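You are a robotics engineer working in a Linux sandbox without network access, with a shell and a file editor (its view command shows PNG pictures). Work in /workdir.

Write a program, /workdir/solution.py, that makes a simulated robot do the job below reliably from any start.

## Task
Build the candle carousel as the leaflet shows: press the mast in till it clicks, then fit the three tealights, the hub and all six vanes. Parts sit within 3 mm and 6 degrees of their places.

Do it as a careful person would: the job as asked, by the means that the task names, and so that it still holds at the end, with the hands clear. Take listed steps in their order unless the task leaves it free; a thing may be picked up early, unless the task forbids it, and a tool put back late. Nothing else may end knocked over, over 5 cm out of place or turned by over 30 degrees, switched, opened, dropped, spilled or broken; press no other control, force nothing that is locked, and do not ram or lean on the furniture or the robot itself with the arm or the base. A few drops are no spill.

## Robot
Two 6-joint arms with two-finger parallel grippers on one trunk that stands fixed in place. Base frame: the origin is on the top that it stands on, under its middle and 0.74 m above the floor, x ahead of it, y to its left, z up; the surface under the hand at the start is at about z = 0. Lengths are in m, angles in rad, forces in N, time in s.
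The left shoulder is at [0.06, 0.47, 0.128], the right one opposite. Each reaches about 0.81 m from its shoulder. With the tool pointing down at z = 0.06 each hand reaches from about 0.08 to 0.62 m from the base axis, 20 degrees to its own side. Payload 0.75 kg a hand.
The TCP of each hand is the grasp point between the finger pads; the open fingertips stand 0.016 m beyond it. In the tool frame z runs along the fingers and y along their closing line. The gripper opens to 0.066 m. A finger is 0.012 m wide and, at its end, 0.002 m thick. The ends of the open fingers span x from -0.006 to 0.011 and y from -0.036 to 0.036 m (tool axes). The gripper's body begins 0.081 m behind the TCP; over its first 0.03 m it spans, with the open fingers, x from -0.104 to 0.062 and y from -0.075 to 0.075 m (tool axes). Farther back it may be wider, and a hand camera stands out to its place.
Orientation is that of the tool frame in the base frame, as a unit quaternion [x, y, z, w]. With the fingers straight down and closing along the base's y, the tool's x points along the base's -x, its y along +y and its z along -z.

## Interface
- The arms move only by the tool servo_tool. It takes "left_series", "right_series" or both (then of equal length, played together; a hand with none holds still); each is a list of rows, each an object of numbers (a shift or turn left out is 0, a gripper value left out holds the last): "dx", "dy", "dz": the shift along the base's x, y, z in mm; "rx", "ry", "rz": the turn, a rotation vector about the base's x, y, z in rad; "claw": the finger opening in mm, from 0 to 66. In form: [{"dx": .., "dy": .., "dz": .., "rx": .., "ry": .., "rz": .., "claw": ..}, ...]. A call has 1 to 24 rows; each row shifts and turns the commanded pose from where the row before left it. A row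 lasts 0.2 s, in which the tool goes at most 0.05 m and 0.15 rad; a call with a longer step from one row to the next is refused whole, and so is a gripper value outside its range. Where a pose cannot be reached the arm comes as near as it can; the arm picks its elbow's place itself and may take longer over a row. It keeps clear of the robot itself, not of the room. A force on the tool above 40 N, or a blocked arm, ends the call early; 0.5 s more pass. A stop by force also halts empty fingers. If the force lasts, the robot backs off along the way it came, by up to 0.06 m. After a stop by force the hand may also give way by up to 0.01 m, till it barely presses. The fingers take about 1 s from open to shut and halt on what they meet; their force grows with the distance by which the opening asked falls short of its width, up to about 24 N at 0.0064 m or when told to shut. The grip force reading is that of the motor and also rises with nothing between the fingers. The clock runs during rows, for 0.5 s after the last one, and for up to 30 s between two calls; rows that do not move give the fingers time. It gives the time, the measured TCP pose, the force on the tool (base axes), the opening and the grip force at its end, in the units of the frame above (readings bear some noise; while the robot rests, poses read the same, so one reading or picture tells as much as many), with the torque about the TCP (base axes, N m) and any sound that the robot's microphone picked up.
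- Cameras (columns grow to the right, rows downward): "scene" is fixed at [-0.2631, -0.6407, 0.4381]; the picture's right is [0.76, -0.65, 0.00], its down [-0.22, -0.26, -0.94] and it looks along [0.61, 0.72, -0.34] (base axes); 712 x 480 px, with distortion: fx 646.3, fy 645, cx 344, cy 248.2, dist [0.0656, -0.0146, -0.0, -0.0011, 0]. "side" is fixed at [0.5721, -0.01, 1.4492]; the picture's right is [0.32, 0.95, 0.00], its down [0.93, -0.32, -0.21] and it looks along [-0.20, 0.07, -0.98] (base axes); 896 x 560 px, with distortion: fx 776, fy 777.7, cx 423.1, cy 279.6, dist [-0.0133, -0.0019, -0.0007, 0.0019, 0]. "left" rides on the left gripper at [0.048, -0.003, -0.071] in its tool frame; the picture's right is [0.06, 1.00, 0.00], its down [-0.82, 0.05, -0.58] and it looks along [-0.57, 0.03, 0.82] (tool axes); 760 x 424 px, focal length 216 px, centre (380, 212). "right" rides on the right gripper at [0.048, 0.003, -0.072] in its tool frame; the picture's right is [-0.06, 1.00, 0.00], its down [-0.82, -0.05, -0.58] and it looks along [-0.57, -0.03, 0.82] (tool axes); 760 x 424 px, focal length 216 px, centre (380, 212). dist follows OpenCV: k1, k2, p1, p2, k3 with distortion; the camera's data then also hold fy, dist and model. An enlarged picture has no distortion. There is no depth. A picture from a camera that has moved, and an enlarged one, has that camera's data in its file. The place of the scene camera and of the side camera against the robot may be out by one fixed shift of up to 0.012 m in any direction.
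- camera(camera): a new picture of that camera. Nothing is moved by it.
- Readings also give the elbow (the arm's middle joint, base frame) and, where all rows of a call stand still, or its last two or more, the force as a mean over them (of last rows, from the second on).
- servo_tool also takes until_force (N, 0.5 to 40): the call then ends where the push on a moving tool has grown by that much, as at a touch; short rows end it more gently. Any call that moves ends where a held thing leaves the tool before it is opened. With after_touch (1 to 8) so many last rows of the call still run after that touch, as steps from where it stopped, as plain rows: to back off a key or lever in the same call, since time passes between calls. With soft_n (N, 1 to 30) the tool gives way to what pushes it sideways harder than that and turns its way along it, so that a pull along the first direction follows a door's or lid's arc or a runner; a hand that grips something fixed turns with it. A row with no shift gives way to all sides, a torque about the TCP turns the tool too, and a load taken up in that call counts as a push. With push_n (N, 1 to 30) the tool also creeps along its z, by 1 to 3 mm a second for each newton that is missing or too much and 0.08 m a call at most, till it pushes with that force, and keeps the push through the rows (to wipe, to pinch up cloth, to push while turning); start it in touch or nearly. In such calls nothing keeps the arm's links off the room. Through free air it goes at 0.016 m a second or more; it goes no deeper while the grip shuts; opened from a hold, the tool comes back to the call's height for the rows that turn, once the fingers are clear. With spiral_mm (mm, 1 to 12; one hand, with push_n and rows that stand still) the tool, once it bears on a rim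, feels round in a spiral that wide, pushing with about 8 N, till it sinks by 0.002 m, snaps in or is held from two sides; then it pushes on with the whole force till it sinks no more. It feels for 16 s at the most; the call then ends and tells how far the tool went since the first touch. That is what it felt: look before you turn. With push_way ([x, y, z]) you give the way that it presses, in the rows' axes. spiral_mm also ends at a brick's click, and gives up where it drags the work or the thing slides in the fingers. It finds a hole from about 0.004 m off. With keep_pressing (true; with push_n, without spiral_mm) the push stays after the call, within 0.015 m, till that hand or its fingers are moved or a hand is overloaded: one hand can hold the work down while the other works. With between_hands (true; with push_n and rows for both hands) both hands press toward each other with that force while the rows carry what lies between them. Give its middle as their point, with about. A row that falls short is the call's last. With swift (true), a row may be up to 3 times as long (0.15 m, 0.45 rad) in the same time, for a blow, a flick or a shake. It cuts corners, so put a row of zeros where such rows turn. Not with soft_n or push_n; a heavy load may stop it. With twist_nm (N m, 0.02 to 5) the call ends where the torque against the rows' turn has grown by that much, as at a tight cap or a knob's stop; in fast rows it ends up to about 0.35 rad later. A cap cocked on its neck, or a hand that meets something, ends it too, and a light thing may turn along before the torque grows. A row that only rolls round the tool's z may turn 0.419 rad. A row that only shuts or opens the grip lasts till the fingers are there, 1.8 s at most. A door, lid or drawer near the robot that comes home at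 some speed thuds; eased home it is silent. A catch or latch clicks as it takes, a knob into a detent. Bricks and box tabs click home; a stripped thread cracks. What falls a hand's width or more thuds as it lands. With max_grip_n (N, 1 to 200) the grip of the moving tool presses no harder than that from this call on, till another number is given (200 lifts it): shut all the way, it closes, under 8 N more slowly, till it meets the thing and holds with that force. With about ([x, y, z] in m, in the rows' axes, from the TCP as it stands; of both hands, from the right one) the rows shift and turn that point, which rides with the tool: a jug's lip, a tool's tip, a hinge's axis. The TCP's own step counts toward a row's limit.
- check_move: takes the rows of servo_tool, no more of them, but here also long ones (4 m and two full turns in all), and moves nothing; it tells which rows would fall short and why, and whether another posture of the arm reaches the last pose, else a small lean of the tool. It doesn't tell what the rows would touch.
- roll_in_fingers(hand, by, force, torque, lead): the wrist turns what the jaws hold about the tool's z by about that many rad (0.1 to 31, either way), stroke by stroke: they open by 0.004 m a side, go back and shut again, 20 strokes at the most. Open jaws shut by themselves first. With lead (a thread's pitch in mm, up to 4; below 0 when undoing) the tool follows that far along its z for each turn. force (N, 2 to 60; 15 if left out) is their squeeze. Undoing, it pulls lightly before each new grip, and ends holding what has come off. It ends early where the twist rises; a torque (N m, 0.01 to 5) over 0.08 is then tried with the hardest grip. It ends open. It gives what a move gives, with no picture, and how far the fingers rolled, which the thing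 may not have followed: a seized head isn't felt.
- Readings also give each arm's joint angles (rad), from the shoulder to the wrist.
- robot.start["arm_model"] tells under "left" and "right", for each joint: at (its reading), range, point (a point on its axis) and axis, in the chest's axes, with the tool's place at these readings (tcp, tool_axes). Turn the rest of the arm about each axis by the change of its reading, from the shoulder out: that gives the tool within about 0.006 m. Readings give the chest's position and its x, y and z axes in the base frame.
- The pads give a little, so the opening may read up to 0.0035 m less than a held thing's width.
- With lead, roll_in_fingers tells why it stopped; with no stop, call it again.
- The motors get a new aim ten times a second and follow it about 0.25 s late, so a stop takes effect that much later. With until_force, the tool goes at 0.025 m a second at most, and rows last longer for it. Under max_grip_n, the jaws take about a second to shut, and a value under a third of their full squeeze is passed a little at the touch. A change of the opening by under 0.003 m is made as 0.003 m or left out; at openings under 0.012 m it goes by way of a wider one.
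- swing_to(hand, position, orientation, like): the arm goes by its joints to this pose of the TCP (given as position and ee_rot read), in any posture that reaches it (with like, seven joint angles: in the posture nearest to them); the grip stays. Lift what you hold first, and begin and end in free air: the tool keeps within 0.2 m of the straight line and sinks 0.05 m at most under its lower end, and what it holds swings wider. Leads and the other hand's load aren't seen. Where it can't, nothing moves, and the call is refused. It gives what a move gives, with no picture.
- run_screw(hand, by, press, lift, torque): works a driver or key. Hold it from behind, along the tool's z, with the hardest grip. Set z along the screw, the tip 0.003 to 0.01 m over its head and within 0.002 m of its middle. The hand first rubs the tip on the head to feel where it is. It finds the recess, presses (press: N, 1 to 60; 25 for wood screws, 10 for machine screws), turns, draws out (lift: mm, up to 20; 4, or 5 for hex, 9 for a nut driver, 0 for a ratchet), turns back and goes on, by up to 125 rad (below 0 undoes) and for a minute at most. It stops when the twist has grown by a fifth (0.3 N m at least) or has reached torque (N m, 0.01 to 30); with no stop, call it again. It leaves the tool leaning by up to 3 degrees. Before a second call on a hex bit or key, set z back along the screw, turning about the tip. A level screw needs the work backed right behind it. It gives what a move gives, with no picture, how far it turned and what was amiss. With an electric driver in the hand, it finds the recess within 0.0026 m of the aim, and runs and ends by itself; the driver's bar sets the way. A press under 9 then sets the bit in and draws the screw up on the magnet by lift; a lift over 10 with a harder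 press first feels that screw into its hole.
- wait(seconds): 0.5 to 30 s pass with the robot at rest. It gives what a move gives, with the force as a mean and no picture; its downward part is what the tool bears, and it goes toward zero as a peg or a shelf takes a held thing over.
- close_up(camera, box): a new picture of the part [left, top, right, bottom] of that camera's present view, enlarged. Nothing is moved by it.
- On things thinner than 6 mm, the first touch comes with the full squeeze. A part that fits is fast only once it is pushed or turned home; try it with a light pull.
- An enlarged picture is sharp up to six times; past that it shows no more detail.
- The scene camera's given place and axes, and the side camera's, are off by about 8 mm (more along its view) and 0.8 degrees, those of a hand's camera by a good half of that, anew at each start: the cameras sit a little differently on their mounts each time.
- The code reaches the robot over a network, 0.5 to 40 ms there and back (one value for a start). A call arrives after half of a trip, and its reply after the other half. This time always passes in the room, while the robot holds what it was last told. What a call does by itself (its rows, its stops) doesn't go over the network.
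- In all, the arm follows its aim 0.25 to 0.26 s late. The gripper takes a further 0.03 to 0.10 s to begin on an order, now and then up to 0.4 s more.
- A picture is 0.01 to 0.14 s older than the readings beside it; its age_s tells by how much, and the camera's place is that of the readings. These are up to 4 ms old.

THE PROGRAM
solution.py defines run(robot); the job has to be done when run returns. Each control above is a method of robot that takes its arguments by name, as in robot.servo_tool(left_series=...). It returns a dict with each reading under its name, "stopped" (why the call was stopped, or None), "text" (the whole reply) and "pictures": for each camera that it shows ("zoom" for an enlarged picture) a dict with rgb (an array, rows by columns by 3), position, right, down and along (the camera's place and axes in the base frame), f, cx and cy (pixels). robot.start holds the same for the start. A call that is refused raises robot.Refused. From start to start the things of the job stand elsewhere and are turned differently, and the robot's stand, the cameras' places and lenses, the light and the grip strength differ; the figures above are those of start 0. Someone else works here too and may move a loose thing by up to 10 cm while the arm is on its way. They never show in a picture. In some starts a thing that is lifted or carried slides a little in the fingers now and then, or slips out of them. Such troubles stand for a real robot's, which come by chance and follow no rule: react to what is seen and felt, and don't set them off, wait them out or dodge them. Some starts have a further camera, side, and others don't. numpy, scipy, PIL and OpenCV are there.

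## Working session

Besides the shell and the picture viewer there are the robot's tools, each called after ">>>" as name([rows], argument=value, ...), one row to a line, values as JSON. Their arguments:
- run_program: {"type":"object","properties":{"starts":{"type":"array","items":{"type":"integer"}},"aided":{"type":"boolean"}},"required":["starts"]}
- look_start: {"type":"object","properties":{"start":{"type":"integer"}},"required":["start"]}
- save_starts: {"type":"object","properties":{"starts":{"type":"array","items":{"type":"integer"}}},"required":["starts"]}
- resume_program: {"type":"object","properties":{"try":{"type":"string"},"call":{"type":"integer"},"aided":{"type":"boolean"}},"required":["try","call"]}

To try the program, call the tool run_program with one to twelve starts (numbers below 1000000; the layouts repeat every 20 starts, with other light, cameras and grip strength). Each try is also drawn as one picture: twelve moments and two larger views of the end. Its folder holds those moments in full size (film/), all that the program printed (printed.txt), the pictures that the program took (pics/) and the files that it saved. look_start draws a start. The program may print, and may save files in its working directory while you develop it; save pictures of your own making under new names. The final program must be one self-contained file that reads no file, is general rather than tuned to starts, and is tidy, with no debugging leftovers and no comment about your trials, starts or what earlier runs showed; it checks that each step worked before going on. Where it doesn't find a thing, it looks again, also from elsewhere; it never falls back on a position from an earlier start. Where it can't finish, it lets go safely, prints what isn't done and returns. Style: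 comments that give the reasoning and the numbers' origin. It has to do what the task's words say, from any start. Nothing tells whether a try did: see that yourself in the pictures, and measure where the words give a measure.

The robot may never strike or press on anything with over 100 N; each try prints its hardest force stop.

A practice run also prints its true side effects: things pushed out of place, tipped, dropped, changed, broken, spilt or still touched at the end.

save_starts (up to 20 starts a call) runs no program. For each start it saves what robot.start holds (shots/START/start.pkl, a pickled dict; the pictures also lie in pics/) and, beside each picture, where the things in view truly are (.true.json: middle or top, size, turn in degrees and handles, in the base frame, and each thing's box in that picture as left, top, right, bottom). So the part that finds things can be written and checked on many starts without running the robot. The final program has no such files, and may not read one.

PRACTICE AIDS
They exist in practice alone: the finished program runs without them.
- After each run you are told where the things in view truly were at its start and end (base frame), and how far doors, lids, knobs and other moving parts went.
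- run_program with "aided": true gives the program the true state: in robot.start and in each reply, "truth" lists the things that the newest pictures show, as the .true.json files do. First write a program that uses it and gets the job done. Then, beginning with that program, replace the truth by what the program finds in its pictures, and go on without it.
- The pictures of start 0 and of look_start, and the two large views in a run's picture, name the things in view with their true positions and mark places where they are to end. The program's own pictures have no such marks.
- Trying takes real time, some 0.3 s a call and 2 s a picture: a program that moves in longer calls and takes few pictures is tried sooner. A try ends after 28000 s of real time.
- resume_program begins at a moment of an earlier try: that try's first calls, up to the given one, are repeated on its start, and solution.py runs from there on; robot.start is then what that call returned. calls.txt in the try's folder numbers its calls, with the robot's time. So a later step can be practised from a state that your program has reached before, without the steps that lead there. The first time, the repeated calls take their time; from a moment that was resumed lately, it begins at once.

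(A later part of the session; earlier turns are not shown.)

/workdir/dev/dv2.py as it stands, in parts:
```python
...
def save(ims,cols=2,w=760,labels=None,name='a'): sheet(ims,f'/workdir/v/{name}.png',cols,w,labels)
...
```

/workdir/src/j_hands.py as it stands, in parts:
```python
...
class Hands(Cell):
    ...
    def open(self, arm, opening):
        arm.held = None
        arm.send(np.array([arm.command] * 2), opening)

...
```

```bash
cd /workdir; ls runs/037_start196/film; ls runs/037_start196/pics | wc -l; awk '{print $1, $2, $4}' runs/037_start196/calls.txt | awk '{printf "%s:%s:%s ", $1, int($2), substr($3,1,2)} NR%16==0 {print ""}' | head -45
```

```text
00_0s.png
01_45s.png
02_107s.png
03_152s.png
04_220s.png
05_304s.png
06_470s.png
07_647s.png
08_801s.png
09_937s.png
10_1158s.png
11_1333s.png
486
1:0:sw 2:1:sw 3:3:se 4:3:ca 5:4:se 6:4:ca 7:8:se 8:8:ca 9:11:se 10:11:ca 11:15:se 12:15:ca 13:19:se 14:19:ca 15:22:se 16:22:ca 
17:26:se 18:26:ca 19:29:se 20:29:ca 21:31:se 22:31:ca 23:34:se 24:34:ca 25:38:se 26:38:ca 27:42:se 28:42:ca 29:45:se 30:45:ca 31:50:se 32:50:ca 
33:53:se 34:53:ca 35:66:se 36:66:cl 37:67:se 38:68:se 39:70:se 40:70:se 41:72:se 42:72:cl 43:78:se 44:80:se 45:80:cl 46:81:se 47:83:se 48:84:se 
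49:86:se 50:88:se 51:89:sw 52:90:se 53:91:se 54:92:se 55:92:cl 56:98:se 57:101:se 58:101:cl 59:103:se 60:103:ca 61:107:se 62:107:ca 63:112:se 64:112:cl 
65:113:se 66:114:se 67:115:se 68:116:se 69:117:se 70:118:se 71:119:se 72:120:se 73:120:cl 74:122:se 75:122:cl 76:124:se 77:125:se 78:126:se 79:127:se 80:128:se 
81:129:se 82:129:cl 83:137:se 84:138:se 85:138:cl 86:140:se 87:141:se 88:141:se 89:143:se 90:144:se 91:145:se 92:146:se 93:146:cl 94:149:se 95:149:cl 96:150:se 
97:152:se 98:153:se 99:154:se 100:155:se 101:155:cl 102:159:se 103:159:cl 104:164:se 105:164:cl 106:165:se 107:166:se 108:167:se 109:168:se 110:169:se 111:170:se 112:171:se 
113:173:se 114:173:se 115:175:se 116:175:cl 117:176:se 118:176:cl 119:177:se 120:178:se 121:179:se 122:180:se 123:181:se 124:182:se 125:183:se 126:185:se 127:186:se 128:186:cl 
129:190:se 130:190:cl 131:196:se 132:198:se 133:198:cl 134:199:se 135:200:se 136:201:se 137:202:se 138:203:se 139:205:se 140:205:cl 141:206:se 142:206:cl 143:207:se 144:208:se 
145:209:se 146:210:se 147:211:se 148:212:se 149:212:cl 150:215:se 151:215:cl 152:220:se 153:220:cl 154:221:se 155:222:se 156:224:se 157:225:se 158:226:se 159:226:cl 160:227:se 
161:227:cl 162:228:se 163:229:se 164:230:se 165:232:se 166:233:se 167:234:se 168:235:se 169:235:cl 170:239:se 171:239:cl 172:243:se 173:243:cl 174:245:se 175:245:se 176:246:se 
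177:248:se 178:249:se 179:250:se 180:251:se 181:251:cl 182:252:se 183:252:cl 184:254:se 185:255:se 186:256:se 187:257:se 188:258:se 189:259:se 190:259:cl 191:264:se 192:264:cl 
193:270:se 194:271:se 195:271:cl 196:272:se 197:273:se 198:275:se 199:276:se 200:277:se 201:278:se 202:278:cl 203:279:se 204:279:cl 205:280:se 206:281:se 207:282:se 208:283:se 
209:285:se 210:286:se 211:287:se 212:288:se 213:288:cl 214:291:se 215:291:cl 216:295:se 217:295:cl 218:296:se 219:297:se 220:299:se 221:300:se 222:301:se 223:302:se 224:302:cl 
225:303:se 226:303:cl 227:304:se 228:305:se 229:306:se 230:307:se 231:309:se 232:310:se 233:311:se 234:312:se 235:312:cl 236:316:se 237:316:cl 238:323:se 239:324:se 240:324:cl 
241:325:se 242:326:se 243:327:se 244:329:se 245:330:se 246:331:se 247:331:cl 248:332:se 249:332:cl 250:333:se 251:334:se 252:336:se 253:337:se 254:338:se 255:339:se 256:339:cl 
257:342:se 258:342:cl 259:346:se 260:346:cl 261:347:se 262:348:se 263:349:se 264:350:se 265:352:se 266:352:se 267:354:se 268:354:cl 269:355:se 270:355:cl 271:356:se 272:357:se 
273:358:se 274:359:se 275:361:se 276:362:se 277:363:se 278:363:cl 279:366:se 280:366:cl 281:370:se 282:370:cl 283:371:se 284:372:se 285:373:se 286:374:se 287:375:se 288:376:se 
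289:377:se 290:378:se 291:379:se 292:380:se 293:381:se 294:381:cl 295:383:se 296:383:cl 297:384:se 298:385:se 299:386:se 300:387:se 301:388:se 302:388:cl 303:391:se 304:391:cl 
305:396:se 306:396:cl 307:398:se 308:399:se 309:400:se 310:401:se 311:402:se 312:403:se 313:403:cl 314:404:se 315:404:cl 316:406:se 317:407:se 318:408:se 319:409:se 320:410:se 
321:410:cl 322:417:se 323:417:cl 324:423:se 325:423:cl 326:424:se 327:425:se 328:426:se 329:427:se 330:428:se 331:430:se 332:430:cl 333:431:se 334:431:cl 335:432:se 336:433:se 
337:434:se 338:435:se 339:436:se 340:437:se 341:437:cl 342:442:se 343:442:cl 344:445:se 345:445:cl 346:447:se 347:447:se 348:448:se 349:450:se 350:451:se 351:452:se 352:453:se 
353:453:cl 354:454:se 355:454:cl 356:459:se 357:459:cl 358:460:se 359:461:se 360:462:se 361:463:se 362:463:cl 363:465:se 364:465:cl 365:465:cl 366:466:se 367:467:se 368:468:se 
369:468:se 370:469:se 371:471:se 372:472:se 373:473:se 374:474:se 375:474:cl 376:478:se 377:478:cl 378:482:se 379:482:cl 380:483:se 381:484:se 382:485:se 383:486:se 384:487:se 
385:488:se 386:489:se 387:490:se 388:490:cl 389:491:se 390:491:cl 391:493:se 392:494:se 393:494:se 394:496:se 395:497:se 396:498:se 397:499:se 398:499:cl 399:507:se 400:508:se 
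401:508:cl 402:515:se 403:516:se 404:516:cl 405:518:se 406:518:se 407:519:se 408:520:se 409:521:se 410:522:se 411:524:se 412:525:se 413:526:se 414:526:cl 415:527:se 416:527:cl 
417:529:se 418:529:se 419:531:se 420:532:se 421:533:se 422:534:se 423:534:cl 424:541:se 425:542:se 426:542:cl 427:550:se 428:556:se 429:557:se 430:557:cl 431:558:se 432:559:se 
433:560:se 434:561:se 435:562:se 436:563:se 437:564:se 438:565:se 439:566:se 440:567:se 441:567:cl 442:569:se 443:569:cl 444:571:se 445:571:cl 446:571:cl 447:572:se 448:573:se 
449:574:se 450:576:se 451:577:se 452:578:se 453:579:se 454:579:cl 455:582:se 456:582:cl 457:588:se 458:589:se 459:589:cl 460:591:se 461:592:se 462:593:se 463:594:se 464:595:se 
465:596:se 466:597:se 467:597:cl 468:603:se 469:604:se 470:610:se 471:610:cl 472:612:se 473:613:se 474:614:se 475:614:se 476:616:se 477:617:se 478:618:se 479:619:se 480:620:se 
481:620:cl 482:623:se 483:623:cl 484:625:se 485:625:se 486:626:se 487:628:se 488:629:se 489:630:se 490:631:se 491:632:se 492:632:cl 493:633:se 494:633:cl 495:635:se 496:636:se 
497:636:se 498:637:se 499:639:se 500:640:se 501:641:se 502:642:se 503:642:cl 504:647:se 505:647:cl 506:652:se 507:652:cl 508:653:se 509:654:se 510:655:se 511:657:se 512:657:se 
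513:659:se 514:659:cl 515:660:se 516:660:cl 517:661:se 518:662:se 519:664:se 520:665:se 521:666:se 522:667:se 523:667:cl 524:671:se 525:671:cl 526:677:se 527:679:se 528:679:cl 
529:680:se 530:681:se 531:682:se 532:683:se 533:684:se 534:685:se 535:687:se 536:687:se 537:689:se 538:689:cl 539:690:se 540:690:cl 541:691:se 542:692:se 543:693:se 544:694:se 
545:695:se 546:696:se 547:698:se 548:699:se 549:700:se 550:700:cl 551:703:se 552:703:cl 553:708:se 554:708:cl 555:709:se 556:710:se 557:712:se 558:713:se 559:714:se 560:715:se 
561:715:cl 562:716:se 563:716:cl 564:718:se 565:719:se 566:720:se 567:721:se 568:722:se 569:722:cl 570:729:se 571:729:cl 572:736:se 573:737:se 574:737:cl 575:738:se 576:739:se 
577:740:se 578:740:se 579:742:se 580:743:se 581:744:se 582:745:se 583:745:cl 584:746:se 585:746:cl 586:748:se 587:749:se 588:750:se 589:751:se 590:752:se 591:753:se 592:753:cl 
593:757:se 594:757:cl 595:763:se 596:764:se 597:764:cl 598:765:se 599:766:se 600:767:se 601:768:se 602:770:se 603:770:cl 604:771:se 605:771:cl 606:772:se 607:773:se 608:774:se 
609:775:se 610:777:se 611:777:se 612:779:se 613:779:cl 614:783:se 615:783:cl 616:785:se 617:785:cl 618:786:se 619:788:se 620:789:se 621:790:se 622:791:se 623:792:se 624:793:se 
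625:793:cl 626:796:se 627:796:cl 628:801:se 629:801:cl 630:801:cl 631:802:se 632:803:se 633:804:se 634:805:se 635:806:se 636:807:se 637:809:se 638:809:cl 639:811:se 640:811:cl 
641:811:cl 642:812:se 643:813:se 644:814:se 645:815:se 646:817:se 647:817:cl 648:818:se 649:819:se 650:820:se 651:820:cl 652:820:cl 653:826:se 654:826:se 655:830:se 656:830:cl 
657:834:se 658:834:cl 659:835:se 660:836:se 661:838:se 662:838:se 663:840:se 664:841:se 665:842:se 666:842:cl 667:844:se 668:845:se 669:845:cl 670:847:se 671:848:se 672:849:se 
673:850:se 674:852:se 675:852:cl 676:853:se 677:854:se 678:855:se 679:855:cl 680:855:cl 681:858:se 682:858:cl 683:864:se 684:868:se 685:868:cl 686:869:se 687:870:se 688:871:se 
689:872:se 690:874:se 691:874:cl 692:880:se 693:881:se 694:882:se 695:882:cl 696:884:se 697:885:se 698:886:se 699:888:se 700:888:cl 701:889:se 702:890:se 703:891:se 704:891:cl 
705:891:cl 706:900:se 707:900:cl 708:901:se 709:902:se 710:903:se 711:903:se 712:904:se 713:906:se 714:907:se 715:907:se 716:909:se 717:910:se 718:911:se 719:911:cl 720:925:se 
```

View /workdir/runs/037_start196/film.png

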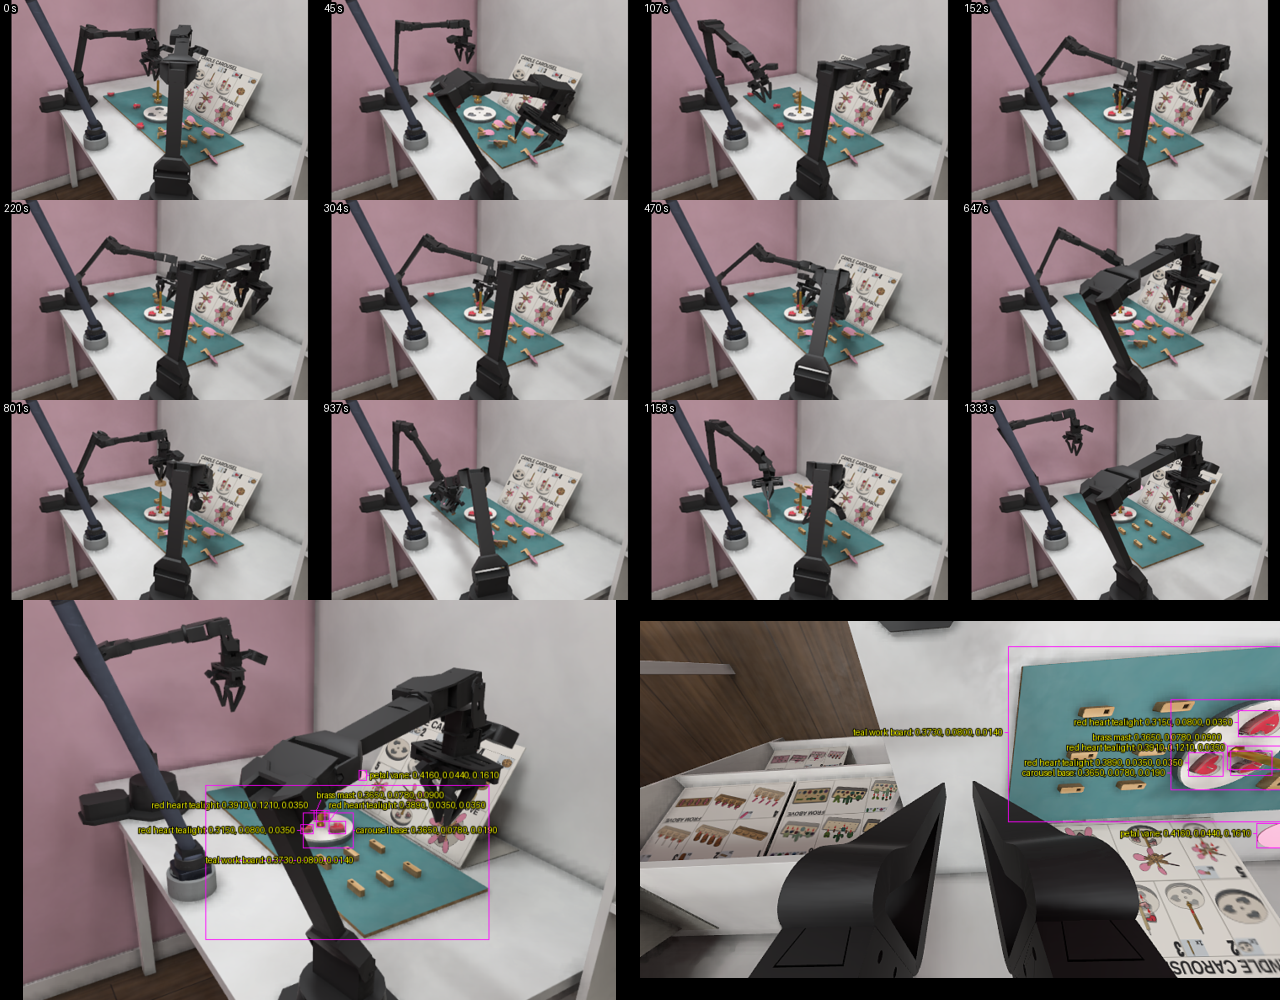

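```bash
cd /workdir && ls runs/037_start196/pics | grep png | head -50 | tr '\n' ' '; cat runs/037_start196/pics/$(ls runs/037_start196/pics | grep json | sed -n 22p); echo; cat dev/dv2.py | head -40; cat dev/x_full.py; cat dev/xlib.py
```

```text
000_left.png 000_right.png 000_scene.png 000_side.png 004_left.png 006_right.png 009_left.png 011_left.png 014_left.png 016_left.png 019_left.png 021_left.png 024_left.png 026_right.png 028_right.png 031_right.png 033_right.png 036_right.png 038_right.png 041_right.png 044_zoom.png 051_zoom.png 055_zoom.png 067_zoom.png 071_zoom.png 073_left.png 076_left.png 078_zoom.png 089_zoom.png 091_zoom.png 099_zoom.png 1002_zoom.png 1004_zoom.png 1005_zoom.png 1009_zoom.png 1013_zoom.png 1014_zoom.png 1016_zoom.png 1024_zoom.png 1029_zoom.png 103_zoom.png 1042_zoom.png 1044_zoom.png 1051_zoom.png 1055_zoom.png 1056_zoom.png 1058_zoom.png 1059_zoom.png 1061_zoom.png 1062_zoom.png {"position": [0.4755, 0.277, 0.2353], "right": [0.8331, -0.5516, -0.0418], "down": [-0.3934, -0.6438, 0.6565], "along": [-0.3889, -0.5304, -0.7532], "f": 334.5, "cx": 376.1, "cy": 309.5, "age_s": 0.042}
"""load all src modules (or up to a letter) into the caller's namespace"""
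import sys,glob,pickle,time,json
sys.path.insert(0,'/workdir/dev')
from dv import *
for f in sorted(glob.glob('/workdir/src/*.py')):exec(compile(open(f).read(),f,'exec'),globals())
G=globals()
def save(ims,cols=2,w=760,labels=None,name='a'): sheet(ims,f'/workdir/v/{name}.png',cols,w,labels)
def log(*a): print(*a)
def keep(*a,**k): pass
_run=run
def run(robot):
    guarded(lambda:_run(Proxy(robot)),3300)
import sys,time,pickle,traceback,os
import threading, os, sys, time, signal, faulthandler
class Timeout(BaseException): pass
def watchdog(sec):
    def h(*a): raise Timeout()
    try:
        signal.signal(signal.SIGALRM,h);signal.alarm(int(sec))
    except Exception as e: print('no alarm',e)
    def kill():
        time.sleep(sec+60);sys.stdout.flush();os._exit(3)
    threading.Thread(target=kill,daemon=True).start()

np.set_printoptions(precision=2,suppress=True,linewidth=170)
def dump_view(v):
    return dict(rgb=cv2.imencode('.png',v.rgb,[cv2.IMWRITE_PNG_COMPRESSION,1])[1],f=v.f,cx=v.middle[0]+.5,cy=v.middle[1]+.5,pose=v.pose,cast=v.cast,side=v.arm.side,read=v.read_angles,
      blockers=[(b.name,round(abs(b.shape.corners[:,1]).min()*2000),b.pose) for b in v.blockers])
def dump_cal(c):
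    return {a.side:(a.calibration.nominal_base,a.calibration.nominal_mount,a.calibration.errors) for a in c.arms}
_logf=None;_P=None;_nv=0
def log(*a):
    global _logf
    if _logf is None:_logf=open('log.txt','w')
    print('%4d %5.0f'%(_P.n,_P.clock) if _P else '',*a,file=_logf,flush=True)
class Proxy:
    def __init__(s,r):
        global _P
        s.r=r;s.n=0;s.clock=0;s.start=r.start;s.Refused=r.Refused;_P=s;s.last=r.start;s.truth=r.start.get('truth');s.origin=s.truth and board_origin(s.truth)
    def __getattr__(s,k):
        f=getattr(s.r,k)
        def g(**a):
            s.n+=1;o=f(**a)
            if 'left_position' in o:s.clock=o['clock'];s.last=o
            if o.get('truth'):s.truth=o['truth']
            for t in o['text'].split('\n'):
                if any(w in t.lower() for w in('sound','heard','click','thud','microph','slip','left the')):log('TEXT',t)
            return o
        return g
def tdump(t):return {k:(v if k!='seat' or v is None else (v.support.name,v.local,v.depth)) for k,v in t.__dict__.items() if k not in('shape','shunned')}
def keep(c,what,views=None,thing=None):
    global _nv
    if what=='view':
        _nv+=1;os.makedirs('views',exist_ok=True)
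        pickle.dump(dict(views=[dump_view(v) for v in views],things=[tdump(t) for t in c.scene.things],index=[t is thing for t in c.scene.things].index(True) if any(t is thing for t in c.scene.things) else -1,n=_P.n,truth=_P.truth,origin=_P.origin),open('views/%03d.pkl'%_nv,'wb'));log('   view',_nv,truth_error(thing));return
    S=dict(n=_P.n,start=_P.start,last=_P.last,base=tdump(c.scene.base),parts=[tdump(t) for t in c.scene.parts],extra=getattr(c,'extra',None),
      arms=[dict(cal=a.calibration.__dict__,lag=a.lag.__dict__,held=c.scene.parts.index(a.held) if a.held else None,rest={k:v for k,v in a.__dict__.items() if k in('command','casts','grip','gripped')},grasp=a.grasp and a.grasp.__dict__) for a in c.arms])
    pickle.dump(S,open('state_%s.pkl'%what,'wb'));log('STATE',what,'call',_P.n)
def restore(robot,path,cls):
    S=pickle.load(open(path,'rb'));now=robot.start;p=Proxy(robot);p.start=S['start'];p.n=S['n'];c=cls(p)
    c.scene.base.__dict__.update(S['base']);c.scene.parts=[]
    for d in S['parts']:
        t=Thing(d['name'],SHAPES[d['name']],d['pose']);t.__dict__.update(d);c.scene.parts.append(t)
    for t in c.scene.parts:
        if t.seat:t.seat=Seat([x for x in c.scene.things if x.name==t.seat[0]][0],*t.seat[1:])
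    c.extra=S['extra']
    for a,d in zip(c.arms,S['arms']):
        a.calibration.__dict__.update(d['cal']);a.lag.__dict__.update(d['lag']);a.__dict__.update(d['rest']);a.grasp=d.get('grasp') and Grasp(**d['grasp']);a.held=None if d['held'] is None else c.scene.parts[d['held']]
        a.note(S['last'])
        if 'left_position' in now:log('resume offset',np.array(now[a.side+'_position'])-S['last'][a.side+'_position']);a.note(now)
    p.last=S['last'];return c
def guarded(f,sec=1500):
    watchdog(sec);t0=time.time()
    try:f()
    except (Exception,Timeout) as e:log(traceback.format_exc());print('EXC',repr(e))
    log('real',time.time()-t0,'cpu',time.process_time())

BBOX={'vane':np.array([.0411,0,.003]),'hub':np.array([0,0,.017]),'tealight':np.array([0,0,.012]),'mast':np.array([0,0,.075]),'base':np.array([0,0,.01])}
def things_of(T):return T['things'] if isinstance(T,dict) else T
def board_origin(T):
    b=[t for t in things_of(T) if 'board' in t['name']];return np.r_[b[0]['centre'][:2],0] if b else None
def truth_error(f):
    try:
        if not _P.truth:return ''
        at=apply(f.pose,BBOX[f.name])+_P.origin
        t=min((t for t in things_of(_P.truth) if f.name in t['name']),key=lambda t:np.linalg.norm(at-t['centre']))
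        dy=(yaw(f.pose)/DEG-t['yaw']+{'tealight':90,'base':-90}.get(f.name,0)+180)%360-180
        if f.name=='hub':dy=(dy+30)%60-30
        return 'ERR %s yaw %.1f tilt %.1f/%d true %s %d'%(np.round((at-t['centre'])/MM,1),dy*(f.name!='mast'),tilt(f.pose)/DEG,t['tilt'],np.round((t['centre']-_P.origin)/MM),t['yaw'])
    except Exception as e:return repr(e)
def describe(p):
    d=lambda r:'%s w%.0f lean%.0f c%.2f'%(r.arm.side[0],r.grasp.width*1e3,math.degrees(math.acos(np.clip(-r.tool[2,2],-1,1))) if r.tool is not None else -1,r.cost)
    s=p.placing.seat
    return '%s -> %s%s on %s yaw %.0f spin %.0f'%(d(p.pick),'MEET(%s) '%d(p.meeting[0]) if p.meeting else '',d(p.placing),s.support.name,yaw(s.pose)/DEG,s.spin/DEG)
```

```bash
cd /workdir && grep -n "BASE_POSE\|scene.base\|self.base\b" src/*.py | cut -c1-190
```

```text
src/b_models.py:13:BASE_POSE = shift(-0.01, 0, BOARD_TOP)
src/d_kinematics.py:92:        self.base, self.mount = moved(self.nominal_base, errors[6:12]), moved(self.nominal_mount, errors[12:])
src/d_kinematics.py:95:        return links(self.base, read_angles + self.offsets)[..., 3, :, :]
src/f_scene.py:39:        self.base = Thing("base", BASE, BASE_POSE)
src/f_scene.py:46:        return [self.board, self.blocks, self.base]
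src/f_scene.py:64:        self.base.pose = BASE_POSE
src/f_scene.py:86:        base = np.maximum(np.linalg.norm(points[..., :2] - self.base.pose[:2, 3], axis=-1) - BASE_RADIUS * MM,
src/g_finding.py:46:        in_pocket = np.any([np.linalg.norm(points[..., :2] - (BASE_POSE @ pocket)[:2, 3], axis=-1) < 0.024
src/g_finding.py:71:        bare = np.maximum(view.mask(TEAL), view.mask(WHITE)) * (1 - silhouettes(view, [scene.base], 1))
src/i_grasps.py:177:    return BASE_POSE @ turn(Z, angle) @ inverse(BASE_POSE)
src/i_grasps.py:264:            free = min(others.query([x, y])[0], math.hypot(x - self.scene.base.pose[0, 3], y) - BASE_RADIUS * MM)
src/k_job.py:20:        x, y = (arm.calibration.base - BASE_POSE)[:2, 3]
src/k_job.py:33:            return [Seat(scene.base, local @ turn(Z, k * 30 * DEG), SOCKET_DEPTH * MM) for k in range(12)]
src/k_job.py:39:        support, places, depth = ((scene.base, POCKETS, POCKET_DEPTH) if name == "tealight"
src/k_job.py:245:                       np.linalg.norm(points[:, :2] - BASE_POSE[:2, 3], axis=1).min() - BASE_RADIUS * MM)
```

```bash
cd /workdir && cat > dev/t90.py <<'EOF'
exec(open('/workdir/dev/dv2.py').read())
from PIL import Image
d='/workdir/runs/037_start196/pics/'
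names=sorted([f[:-4] for f in os.listdir(d) if f.endswith('png')],key=lambda n:int(n.split('_')[0])) if 'os' in globals() else None
EOF
cat > dev/t90.py <<'EOF'
import os
exec(open('/workdir/dev/dv2.py').read())
from PIL import Image
d='/workdir/runs/037_start196/pics/'
names=sorted([f[:-4] for f in os.listdir(d) if f.endswith('png')],key=lambda n:int(n.split('_')[0]))
print([n for n in names if 'zoom' not in n])
sel=[n for n in names if 44<=int(n.split('_')[0])<=135]
print(sel)
save([np.array(Image.open(d+n+'.png').convert('RGB')) for n in sel[:20]],4,400,sel[:20])
EOF
python3 dev/t90.py
```

```text
['000_scene', '000_left', '000_right', '000_side', '004_left', '006_right', '009_left', '011_left', '014_left', '016_left', '019_left', '021_left', '024_left', '026_right', '028_right', '031_right', '033_right', '036_right', '038_right', '041_right', '073_left', '076_left']
['044_zoom', '051_zoom', '055_zoom', '067_zoom', '071_zoom', '073_left', '076_left', '078_zoom', '089_zoom', '091_zoom', '099_zoom', '103_zoom', '112_zoom', '114_zoom', '121_zoom', '123_zoom', '126_zoom']
```

View /workdir/v/a.png

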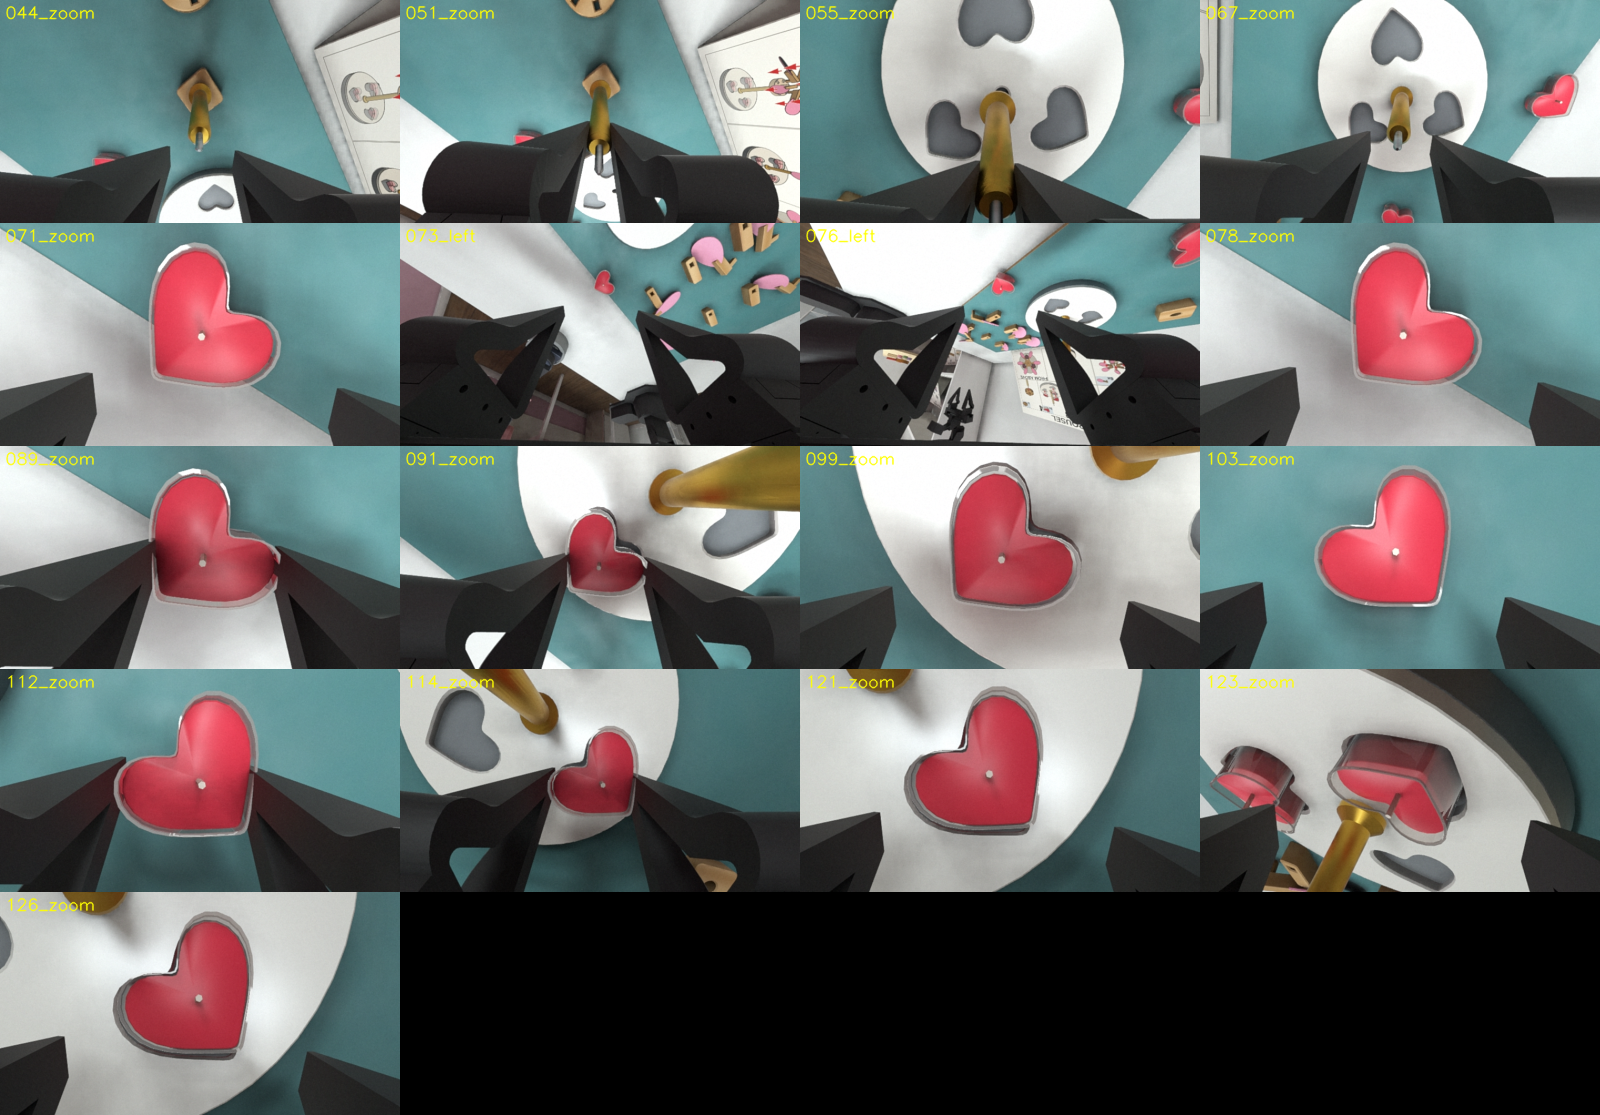

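```bash
cd /workdir && cat > dev/stub.py <<'EOF'
def run(robot):
    seen = {}
    for cam in ("side", "left"):
        T = robot.camera(camera=cam).get("truth") or []
        T = T["things"] if isinstance(T, dict) else T
        for t in T:
            if any(w in t["name"] for w in ("base", "tealight", "mast")):
                print(cam, t["name"], t["centre"], t["yaw"], t["tilt"])
EOF
cp dev/stub.py solution.py
```

```text
(no output)
```

>>> resume_program(try="037_start196", call=101, aided=true)

```text
start 196: the program ran to its end; ended at 156 s after 2 calls; force stops 0; side effects: none; picture: runs/038_start196/film.png
truly, at the start (base frame, m): red heart tealight middle [0.22, 0.023, 0.021], turned -108.0 degrees; red heart tealight middle [0.252, 0.453, 0.021], turned -26.0 degrees; red heart tealight middle [0.307, 0.231, 0.021], turned -178.0 degrees; fan hub middle [0.488, 0.31, 0.026], turned 12.0 degrees; petal vane middle [0.283, -0.102, 0.017], turned 3.0 degrees; petal vane middle [0.397, -0.069, 0.018], turned 107.0 degrees; petal vane middle [0.465, -0.07, 0.019], turned 87.0 degrees; petal vane middle [0.271, -0.198, 0.029], turned 144.0 degrees; petal vane middle [0.339, -0.323, 0.014], turned -104.0 degrees; petal vane middle [0.475, -0.194, 0.019], turned 120.0 degrees; brass mast middle [0.443, 0.23, 0.088], turned -90.0 degrees; carousel base middle [0.363, 0.08, 0.019], turned -90.0 degrees; teal work board middle [0.373, 0.08, 0.014], turned -90.0 degrees; candle carousel leaflet middle [0.644, -0.017, 0.133], turned -91.0 degrees
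truly, at the end (base frame, m): red heart tealight middle [0.315, 0.08, 0.035], turned -92.0 degrees; red heart tealight middle [0.252, 0.453, 0.021], turned -26.0 degrees; red heart tealight middle [0.389, 0.121, 0.035], turned 151.0 degrees; fan hub middle [0.488, 0.31, 0.026], turned 12.0 degrees; petal vane middle [0.283, -0.102, 0.017], turned 3.0 degrees; petal vane middle [0.397, -0.069, 0.018], turned 107.0 degrees; petal vane middle [0.465, -0.07, 0.019], turned 87.0 degrees; petal vane middle [0.271, -0.198, 0.029], turned 144.0 degrees; petal vane middle [0.339, -0.323, 0.014], turned -104.0 degrees; petal vane middle [0.475, -0.194, 0.019], turned 120.0 degrees; brass mast middle [0.364, 0.078, 0.09], turned 146.0 degrees; carousel base middle [0.364, 0.078, 0.019], turned -92.0 degrees; teal work board middle [0.373, 0.08, 0.014], turned -90.0 degrees; candle carousel leaflet middle [0.644, -0.017, 0.133], turned -91.0 degrees
side red heart tealight [0.315, 0.08, 0.035] -92.0 0
side red heart tealight [0.252, 0.453, 0.021] -26.0 0
side red heart tealight [0.389, 0.121, 0.035] 151.0 0
side brass mast [0.364, 0.078, 0.09] 146.0 0
side carousel base [0.364, 0.078, 0.019] -92.0 0
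left red heart tealight [0.315, 0.08, 0.035] -92.0 0
left red heart tealight [0.252, 0.453, 0.021] -26.0 0
left red heart tealight [0.389, 0.121, 0.035] 151.0 0
left brass mast [0.364, 0.078, 0.09] 146.0 0
left carousel base [0.364, 0.078, 0.019] -92.0 0
```

>>> resume_program(try="037_start196", call=49, aided=true)

```text
start 196: the program ran to its end; ended at 86 s after 2 calls; force stops 0; side effects: carousel mast is still touched; picture: runs/039_start196/film.png
truly, at the start (base frame, m): red heart tealight middle [0.22, 0.023, 0.021], turned -108.0 degrees; red heart tealight middle [0.252, 0.453, 0.021], turned -26.0 degrees; red heart tealight middle [0.307, 0.231, 0.021], turned -178.0 degrees; fan hub middle [0.488, 0.31, 0.026], turned 12.0 degrees; petal vane middle [0.283, -0.102, 0.017], turned 3.0 degrees; petal vane middle [0.397, -0.069, 0.018], turned 107.0 degrees; petal vane middle [0.465, -0.07, 0.019], turned 87.0 degrees; petal vane middle [0.271, -0.198, 0.029], turned 144.0 degrees; petal vane middle [0.339, -0.323, 0.014], turned -104.0 degrees; petal vane middle [0.475, -0.194, 0.019], turned 120.0 degrees; brass mast middle [0.443, 0.23, 0.088], turned -90.0 degrees; carousel base middle [0.363, 0.08, 0.019], turned -90.0 degrees; teal work board middle [0.373, 0.08, 0.014], turned -90.0 degrees; candle carousel leaflet middle [0.644, -0.017, 0.133], turned -91.0 degrees
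truly, at the end (base frame, m): red heart tealight middle [0.22, 0.023, 0.021], turned -108.0 degrees; red heart tealight middle [0.252, 0.453, 0.021], turned -26.0 degrees; red heart tealight middle [0.307, 0.231, 0.021], turned -178.0 degrees; fan hub middle [0.488, 0.31, 0.026], turned 12.0 degrees; petal vane middle [0.283, -0.102, 0.017], turned 3.0 degrees; petal vane middle [0.397, -0.069, 0.018], turned 107.0 degrees; petal vane middle [0.465, -0.07, 0.019], turned 87.0 degrees; petal vane middle [0.271, -0.198, 0.029], turned 144.0 degrees; petal vane middle [0.339, -0.323, 0.014], turned -104.0 degrees; petal vane middle [0.475, -0.194, 0.019], turned 120.0 degrees; brass mast middle [0.363, 0.079, 0.091], turned 148.0 degrees; carousel base middle [0.363, 0.08, 0.019], turned -90.0 degrees; teal work board middle [0.373, 0.08, 0.014], turned -90.0 degrees; candle carousel leaflet middle [0.644, -0.017, 0.133], turned -91.0 degrees
side red heart tealight [0.22, 0.023, 0.021] -108.0 0
side red heart tealight [0.252, 0.453, 0.021] -26.0 0
side red heart tealight [0.307, 0.231, 0.021] -178.0 0
side brass mast [0.363, 0.079, 0.091] 148.0 1
side carousel base [0.363, 0.08, 0.019] -90.0 0
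left red heart tealight [0.22, 0.023, 0.021] -108.0 0
left red heart tealight [0.252, 0.453, 0.021] -26.0 0
left red heart tealight [0.307, 0.231, 0.021] -178.0 0
left brass mast [0.363, 0.079, 0.091] 148.0 1
left carousel base [0.363, 0.08, 0.019] -90.0 0
```

>>> resume_program(try="037_start196", call=55, aided=true)

```text
start 196: the program ran to its end; ended at 92 s after 2 calls; force stops 0; side effects: none; picture: runs/040_start196/film.png
truly, at the start (base frame, m): red heart tealight middle [0.22, 0.023, 0.021], turned -108.0 degrees; red heart tealight middle [0.252, 0.453, 0.021], turned -26.0 degrees; red heart tealight middle [0.307, 0.231, 0.021], turned -178.0 degrees; fan hub middle [0.488, 0.31, 0.026], turned 12.0 degrees; petal vane middle [0.283, -0.102, 0.017], turned 3.0 degrees; petal vane middle [0.397, -0.069, 0.018], turned 107.0 degrees; petal vane middle [0.465, -0.07, 0.019], turned 87.0 degrees; petal vane middle [0.271, -0.198, 0.029], turned 144.0 degrees; petal vane middle [0.339, -0.323, 0.014], turned -104.0 degrees; petal vane middle [0.475, -0.194, 0.019], turned 120.0 degrees; brass mast middle [0.443, 0.23, 0.088], turned -90.0 degrees; carousel base middle [0.363, 0.08, 0.019], turned -90.0 degrees; teal work board middle [0.373, 0.08, 0.014], turned -90.0 degrees; candle carousel leaflet middle [0.644, -0.017, 0.133], turned -91.0 degrees
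truly, at the end (base frame, m): red heart tealight middle [0.22, 0.023, 0.021], turned -108.0 degrees; red heart tealight middle [0.252, 0.453, 0.021], turned -26.0 degrees; red heart tealight middle [0.307, 0.231, 0.021], turned -178.0 degrees; fan hub middle [0.488, 0.31, 0.026], turned 12.0 degrees; petal vane middle [0.283, -0.102, 0.017], turned 3.0 degrees; petal vane middle [0.397, -0.069, 0.018], turned 107.0 degrees; petal vane middle [0.465, -0.07, 0.019], turned 87.0 degrees; petal vane middle [0.271, -0.198, 0.029], turned 144.0 degrees; petal vane middle [0.339, -0.323, 0.014], turned -104.0 degrees; petal vane middle [0.475, -0.194, 0.019], turned 120.0 degrees; brass mast middle [0.363, 0.08, 0.09], turned 148.0 degrees; carousel base middle [0.363, 0.08, 0.019], turned -90.0 degrees; teal work board middle [0.373, 0.08, 0.014], turned -90.0 degrees; candle carousel leaflet middle [0.644, -0.017, 0.133], turned -91.0 degrees
side red heart tealight [0.22, 0.023, 0.021] -108.0 0
side red heart tealight [0.252, 0.453, 0.021] -26.0 0
side red heart tealight [0.307, 0.231, 0.021] -178.0 0
side brass mast [0.363, 0.08, 0.09] 148.0 0
side carousel base [0.363, 0.08, 0.019] -90.0 0
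left red heart tealight [0.22, 0.023, 0.021] -108.0 0
left red heart tealight [0.252, 0.453, 0.021] -26.0 0
left red heart tealight [0.307, 0.231, 0.021] -178.0 0
left brass mast [0.363, 0.08, 0.09] 148.0 0
left carousel base [0.363, 0.08, 0.019] -90.0 0
```

```bash
cd /workdir && cat > dev/stub.py <<'EOF'
def run(robot):
    r = robot.camera(camera="side")
    print(robot.start.get("left_contact_force"), robot.start.get("left_position"))
EOF
cp dev/stub.py solution.py; sed -n 74,101p runs/037_start196/calls.txt | tr '\n' ';'
```

```text
74 122.9 s servo_tool;75 122.9 s close_up;76 124.1 s servo_tool;77 125.0 s servo_tool;78 126.5 s servo_tool;79 127.6 s servo_tool;80 128.5 s servo_tool;81 129.6 s servo_tool;82 129.6 s close_up;83 137.0 s servo_tool;84 138.9 s servo_tool;85 138.9 s close_up;86 140.1 s servo_tool;87 141.0 s servo_tool;88 141.9 s servo_tool;89 143.2 s servo_tool;90 144.5 s servo_tool;91 145.5 s servo_tool;92 146.8 s servo_tool;93 146.8 s close_up;94 149.3 s servo_tool;95 149.3 s close_up;96 150.7 s servo_tool;97 152.2 s servo_tool;98 153.3 s servo_tool;99 154.4 s servo_tool;100 155.5 s servo_tool;101 155.5 s close_up;
```

>>> resume_program(try="037_start196", call=82, aided=true)

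```text
start 196: the program ran to its end; ended at 130 s after 1 calls; force stops 0; side effects: none; picture: runs/041_start196/film.png
truly, at the start (base frame, m): red heart tealight middle [0.22, 0.023, 0.021], turned -108.0 degrees; red heart tealight middle [0.252, 0.453, 0.021], turned -26.0 degrees; red heart tealight middle [0.307, 0.231, 0.021], turned -178.0 degrees; fan hub middle [0.488, 0.31, 0.026], turned 12.0 degrees; petal vane middle [0.283, -0.102, 0.017], turned 3.0 degrees; petal vane middle [0.397, -0.069, 0.018], turned 107.0 degrees; petal vane middle [0.465, -0.07, 0.019], turned 87.0 degrees; petal vane middle [0.271, -0.198, 0.029], turned 144.0 degrees; petal vane middle [0.339, -0.323, 0.014], turned -104.0 degrees; petal vane middle [0.475, -0.194, 0.019], turned 120.0 degrees; brass mast middle [0.443, 0.23, 0.088], turned -90.0 degrees; carousel base middle [0.363, 0.08, 0.019], turned -90.0 degrees; teal work board middle [0.373, 0.08, 0.014], turned -90.0 degrees; candle carousel leaflet middle [0.644, -0.017, 0.133], turned -91.0 degrees
truly, at the end (base frame, m): red heart tealight middle [0.313, 0.081, 0.035], turned -91.0 degrees; red heart tealight middle [0.252, 0.453, 0.021], turned -26.0 degrees; red heart tealight middle [0.307, 0.231, 0.021], turned -178.0 degrees; fan hub middle [0.488, 0.31, 0.026], turned 12.0 degrees; petal vane middle [0.283, -0.102, 0.017], turned 3.0 degrees; petal vane middle [0.397, -0.069, 0.018], turned 107.0 degrees; petal vane middle [0.465, -0.07, 0.019], turned 87.0 degrees; petal vane middle [0.271, -0.198, 0.029], turned 144.0 degrees; petal vane middle [0.339, -0.323, 0.014], turned -104.0 degrees; petal vane middle [0.475, -0.194, 0.019], turned 120.0 degrees; brass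 mast middle [0.363, 0.08, 0.09], turned 148.0 degrees; carousel base middle [0.363, 0.08, 0.019], turned -90.0 degrees; teal work board middle [0.373, 0.08, 0.014], turned -90.0 degrees; candle carousel leaflet middle [0.644, -0.017, 0.133], turned -91.0 degrees
[0.7, 0.0, -4.3] [0.3062, 0.0766, 0.0934]
```

>>> resume_program(try="037_start196", call=95, aided=true)

```text
start 196: the program ran to its end; ended at 149 s after 1 calls; force stops 0; side effects: carousel light3 is still touched; picture: runs/042_start196/film.png
truly, at the start (base frame, m): red heart tealight middle [0.22, 0.023, 0.021], turned -108.0 degrees; red heart tealight middle [0.252, 0.453, 0.021], turned -26.0 degrees; red heart tealight middle [0.307, 0.231, 0.021], turned -178.0 degrees; fan hub middle [0.488, 0.31, 0.026], turned 12.0 degrees; petal vane middle [0.283, -0.102, 0.017], turned 3.0 degrees; petal vane middle [0.397, -0.069, 0.018], turned 107.0 degrees; petal vane middle [0.465, -0.07, 0.019], turned 87.0 degrees; petal vane middle [0.271, -0.198, 0.029], turned 144.0 degrees; petal vane middle [0.339, -0.323, 0.014], turned -104.0 degrees; petal vane middle [0.475, -0.194, 0.019], turned 120.0 degrees; brass mast middle [0.443, 0.23, 0.088], turned -90.0 degrees; carousel base middle [0.363, 0.08, 0.019], turned -90.0 degrees; teal work board middle [0.373, 0.08, 0.014], turned -90.0 degrees; candle carousel leaflet middle [0.644, -0.017, 0.133], turned -91.0 degrees
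truly, at the end (base frame, m): red heart tealight middle [0.313, 0.081, 0.035], turned -91.0 degrees; red heart tealight middle [0.252, 0.453, 0.021], turned -26.0 degrees; red heart tealight middle [0.388, 0.123, 0.061], turned 149.0 degrees; fan hub middle [0.488, 0.31, 0.026], turned 12.0 degrees; petal vane middle [0.283, -0.102, 0.017], turned 3.0 degrees; petal vane middle [0.397, -0.069, 0.018], turned 107.0 degrees; petal vane middle [0.465, -0.07, 0.019], turned 87.0 degrees; petal vane middle [0.271, -0.198, 0.029], turned 144.0 degrees; petal vane middle [0.339, -0.323, 0.014], turned -104.0 degrees; petal vane middle [0.475, -0.194, 0.019], turned 120.0 degrees; brass mast middle [0.363, 0.08, 0.09], turned 148.0 degrees; carousel base middle [0.363, 0.08, 0.019], turned -90.0 degrees; teal work board middle [0.373, 0.08, 0.014], turned -90.0 degrees; candle carousel leaflet middle [0.644, -0.017, 0.133], turned -91.0 degrees
[-7.3, 6.3, -1.4] [0.3984, 0.1231, 0.0775]
```

>>> resume_program(try="037_start196", call=97, aided=true)

```text
start 196: the program ran to its end; ended at 152 s after 1 calls; force stops 0; side effects: carousel base is still touched; carousel light3 is still touched; picture: runs/043_start196/film.png
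truly, at the start (base frame, m): red heart tealight middle [0.22, 0.023, 0.021], turned -108.0 degrees; red heart tealight middle [0.252, 0.453, 0.021], turned -26.0 degrees; red heart tealight middle [0.307, 0.231, 0.021], turned -178.0 degrees; fan hub middle [0.488, 0.31, 0.026], turned 12.0 degrees; petal vane middle [0.283, -0.102, 0.017], turned 3.0 degrees; petal vane middle [0.397, -0.069, 0.018], turned 107.0 degrees; petal vane middle [0.465, -0.07, 0.019], turned 87.0 degrees; petal vane middle [0.271, -0.198, 0.029], turned 144.0 degrees; petal vane middle [0.339, -0.323, 0.014], turned -104.0 degrees; petal vane middle [0.475, -0.194, 0.019], turned 120.0 degrees; brass mast middle [0.443, 0.23, 0.088], turned -90.0 degrees; carousel base middle [0.363, 0.08, 0.019], turned -90.0 degrees; teal work board middle [0.373, 0.08, 0.014], turned -90.0 degrees; candle carousel leaflet middle [0.644, -0.017, 0.133], turned -91.0 degrees
truly, at the end (base frame, m): red heart tealight middle [0.313, 0.081, 0.035], turned -91.0 degrees; red heart tealight middle [0.252, 0.453, 0.021], turned -26.0 degrees; red heart tealight middle [0.387, 0.123, 0.036], turned 151.0 degrees; fan hub middle [0.488, 0.31, 0.026], turned 12.0 degrees; petal vane middle [0.283, -0.102, 0.017], turned 3.0 degrees; petal vane middle [0.397, -0.069, 0.018], turned 107.0 degrees; petal vane middle [0.465, -0.07, 0.019], turned 87.0 degrees; petal vane middle [0.271, -0.198, 0.029], turned 144.0 degrees; petal vane middle [0.339, -0.323, 0.014], turned -104.0 degrees; petal vane middle [0.475, -0.194, 0.019], turned 120.0 degrees; brass mast middle [0.363, 0.08, 0.09], turned 148.0 degrees; carousel base middle [0.363, 0.08, 0.019], turned -90.0 degrees; teal work board middle [0.373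, 0.08, 0.014], turned -90.0 degrees; candle carousel leaflet middle [0.644, -0.017, 0.133], turned -91.0 degrees
[4.3, -1.9, 7.1] [0.397, 0.1225, 0.053]
```

>>> resume_program(try="037_start196", call=98, aided=true)

```text
start 196: the program ran to its end; ended at 153 s after 1 calls; force stops 0; side effects: carousel base is still touched; picture: runs/044_start196/film.png
truly, at the start (base frame, m): red heart tealight middle [0.22, 0.023, 0.021], turned -108.0 degrees; red heart tealight middle [0.252, 0.453, 0.021], turned -26.0 degrees; red heart tealight middle [0.307, 0.231, 0.021], turned -178.0 degrees; fan hub middle [0.488, 0.31, 0.026], turned 12.0 degrees; petal vane middle [0.283, -0.102, 0.017], turned 3.0 degrees; petal vane middle [0.397, -0.069, 0.018], turned 107.0 degrees; petal vane middle [0.465, -0.07, 0.019], turned 87.0 degrees; petal vane middle [0.271, -0.198, 0.029], turned 144.0 degrees; petal vane middle [0.339, -0.323, 0.014], turned -104.0 degrees; petal vane middle [0.475, -0.194, 0.019], turned 120.0 degrees; brass mast middle [0.443, 0.23, 0.088], turned -90.0 degrees; carousel base middle [0.363, 0.08, 0.019], turned -90.0 degrees; teal work board middle [0.373, 0.08, 0.014], turned -90.0 degrees; candle carousel leaflet middle [0.644, -0.017, 0.133], turned -91.0 degrees
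truly, at the end (base frame, m): red heart tealight middle [0.315, 0.08, 0.035], turned -92.0 degrees; red heart tealight middle [0.252, 0.453, 0.021], turned -26.0 degrees; red heart tealight middle [0.389, 0.121, 0.035], turned 151.0 degrees; fan hub middle [0.488, 0.31, 0.026], turned 12.0 degrees; petal vane middle [0.283, -0.102, 0.017], turned 3.0 degrees; petal vane middle [0.397, -0.069, 0.018], turned 107.0 degrees; petal vane middle [0.465, -0.07, 0.019], turned 87.0 degrees; petal vane middle [0.271, -0.198, 0.029], turned 144.0 degrees; petal vane middle [0.339, -0.323, 0.014], turned -104.0 degrees; petal vane middle [0.475, -0.194, 0.019], turned 120.0 degrees; brass mast middle [0.364, 0.078, 0.09], turned 146.0 degrees; carousel base middle [0.364, 0.078, 0.019], turned -92.0 degrees; teal work board middle [0.373, 0.08, 0.014], turned -90.0 degrees; candle carousel leaflet middle [0.644, -0.017, 0.133], turned -91.0 degrees
[-1.6, 5.5, 10.5] [0.3976, 0.1259, 0.0543]
```

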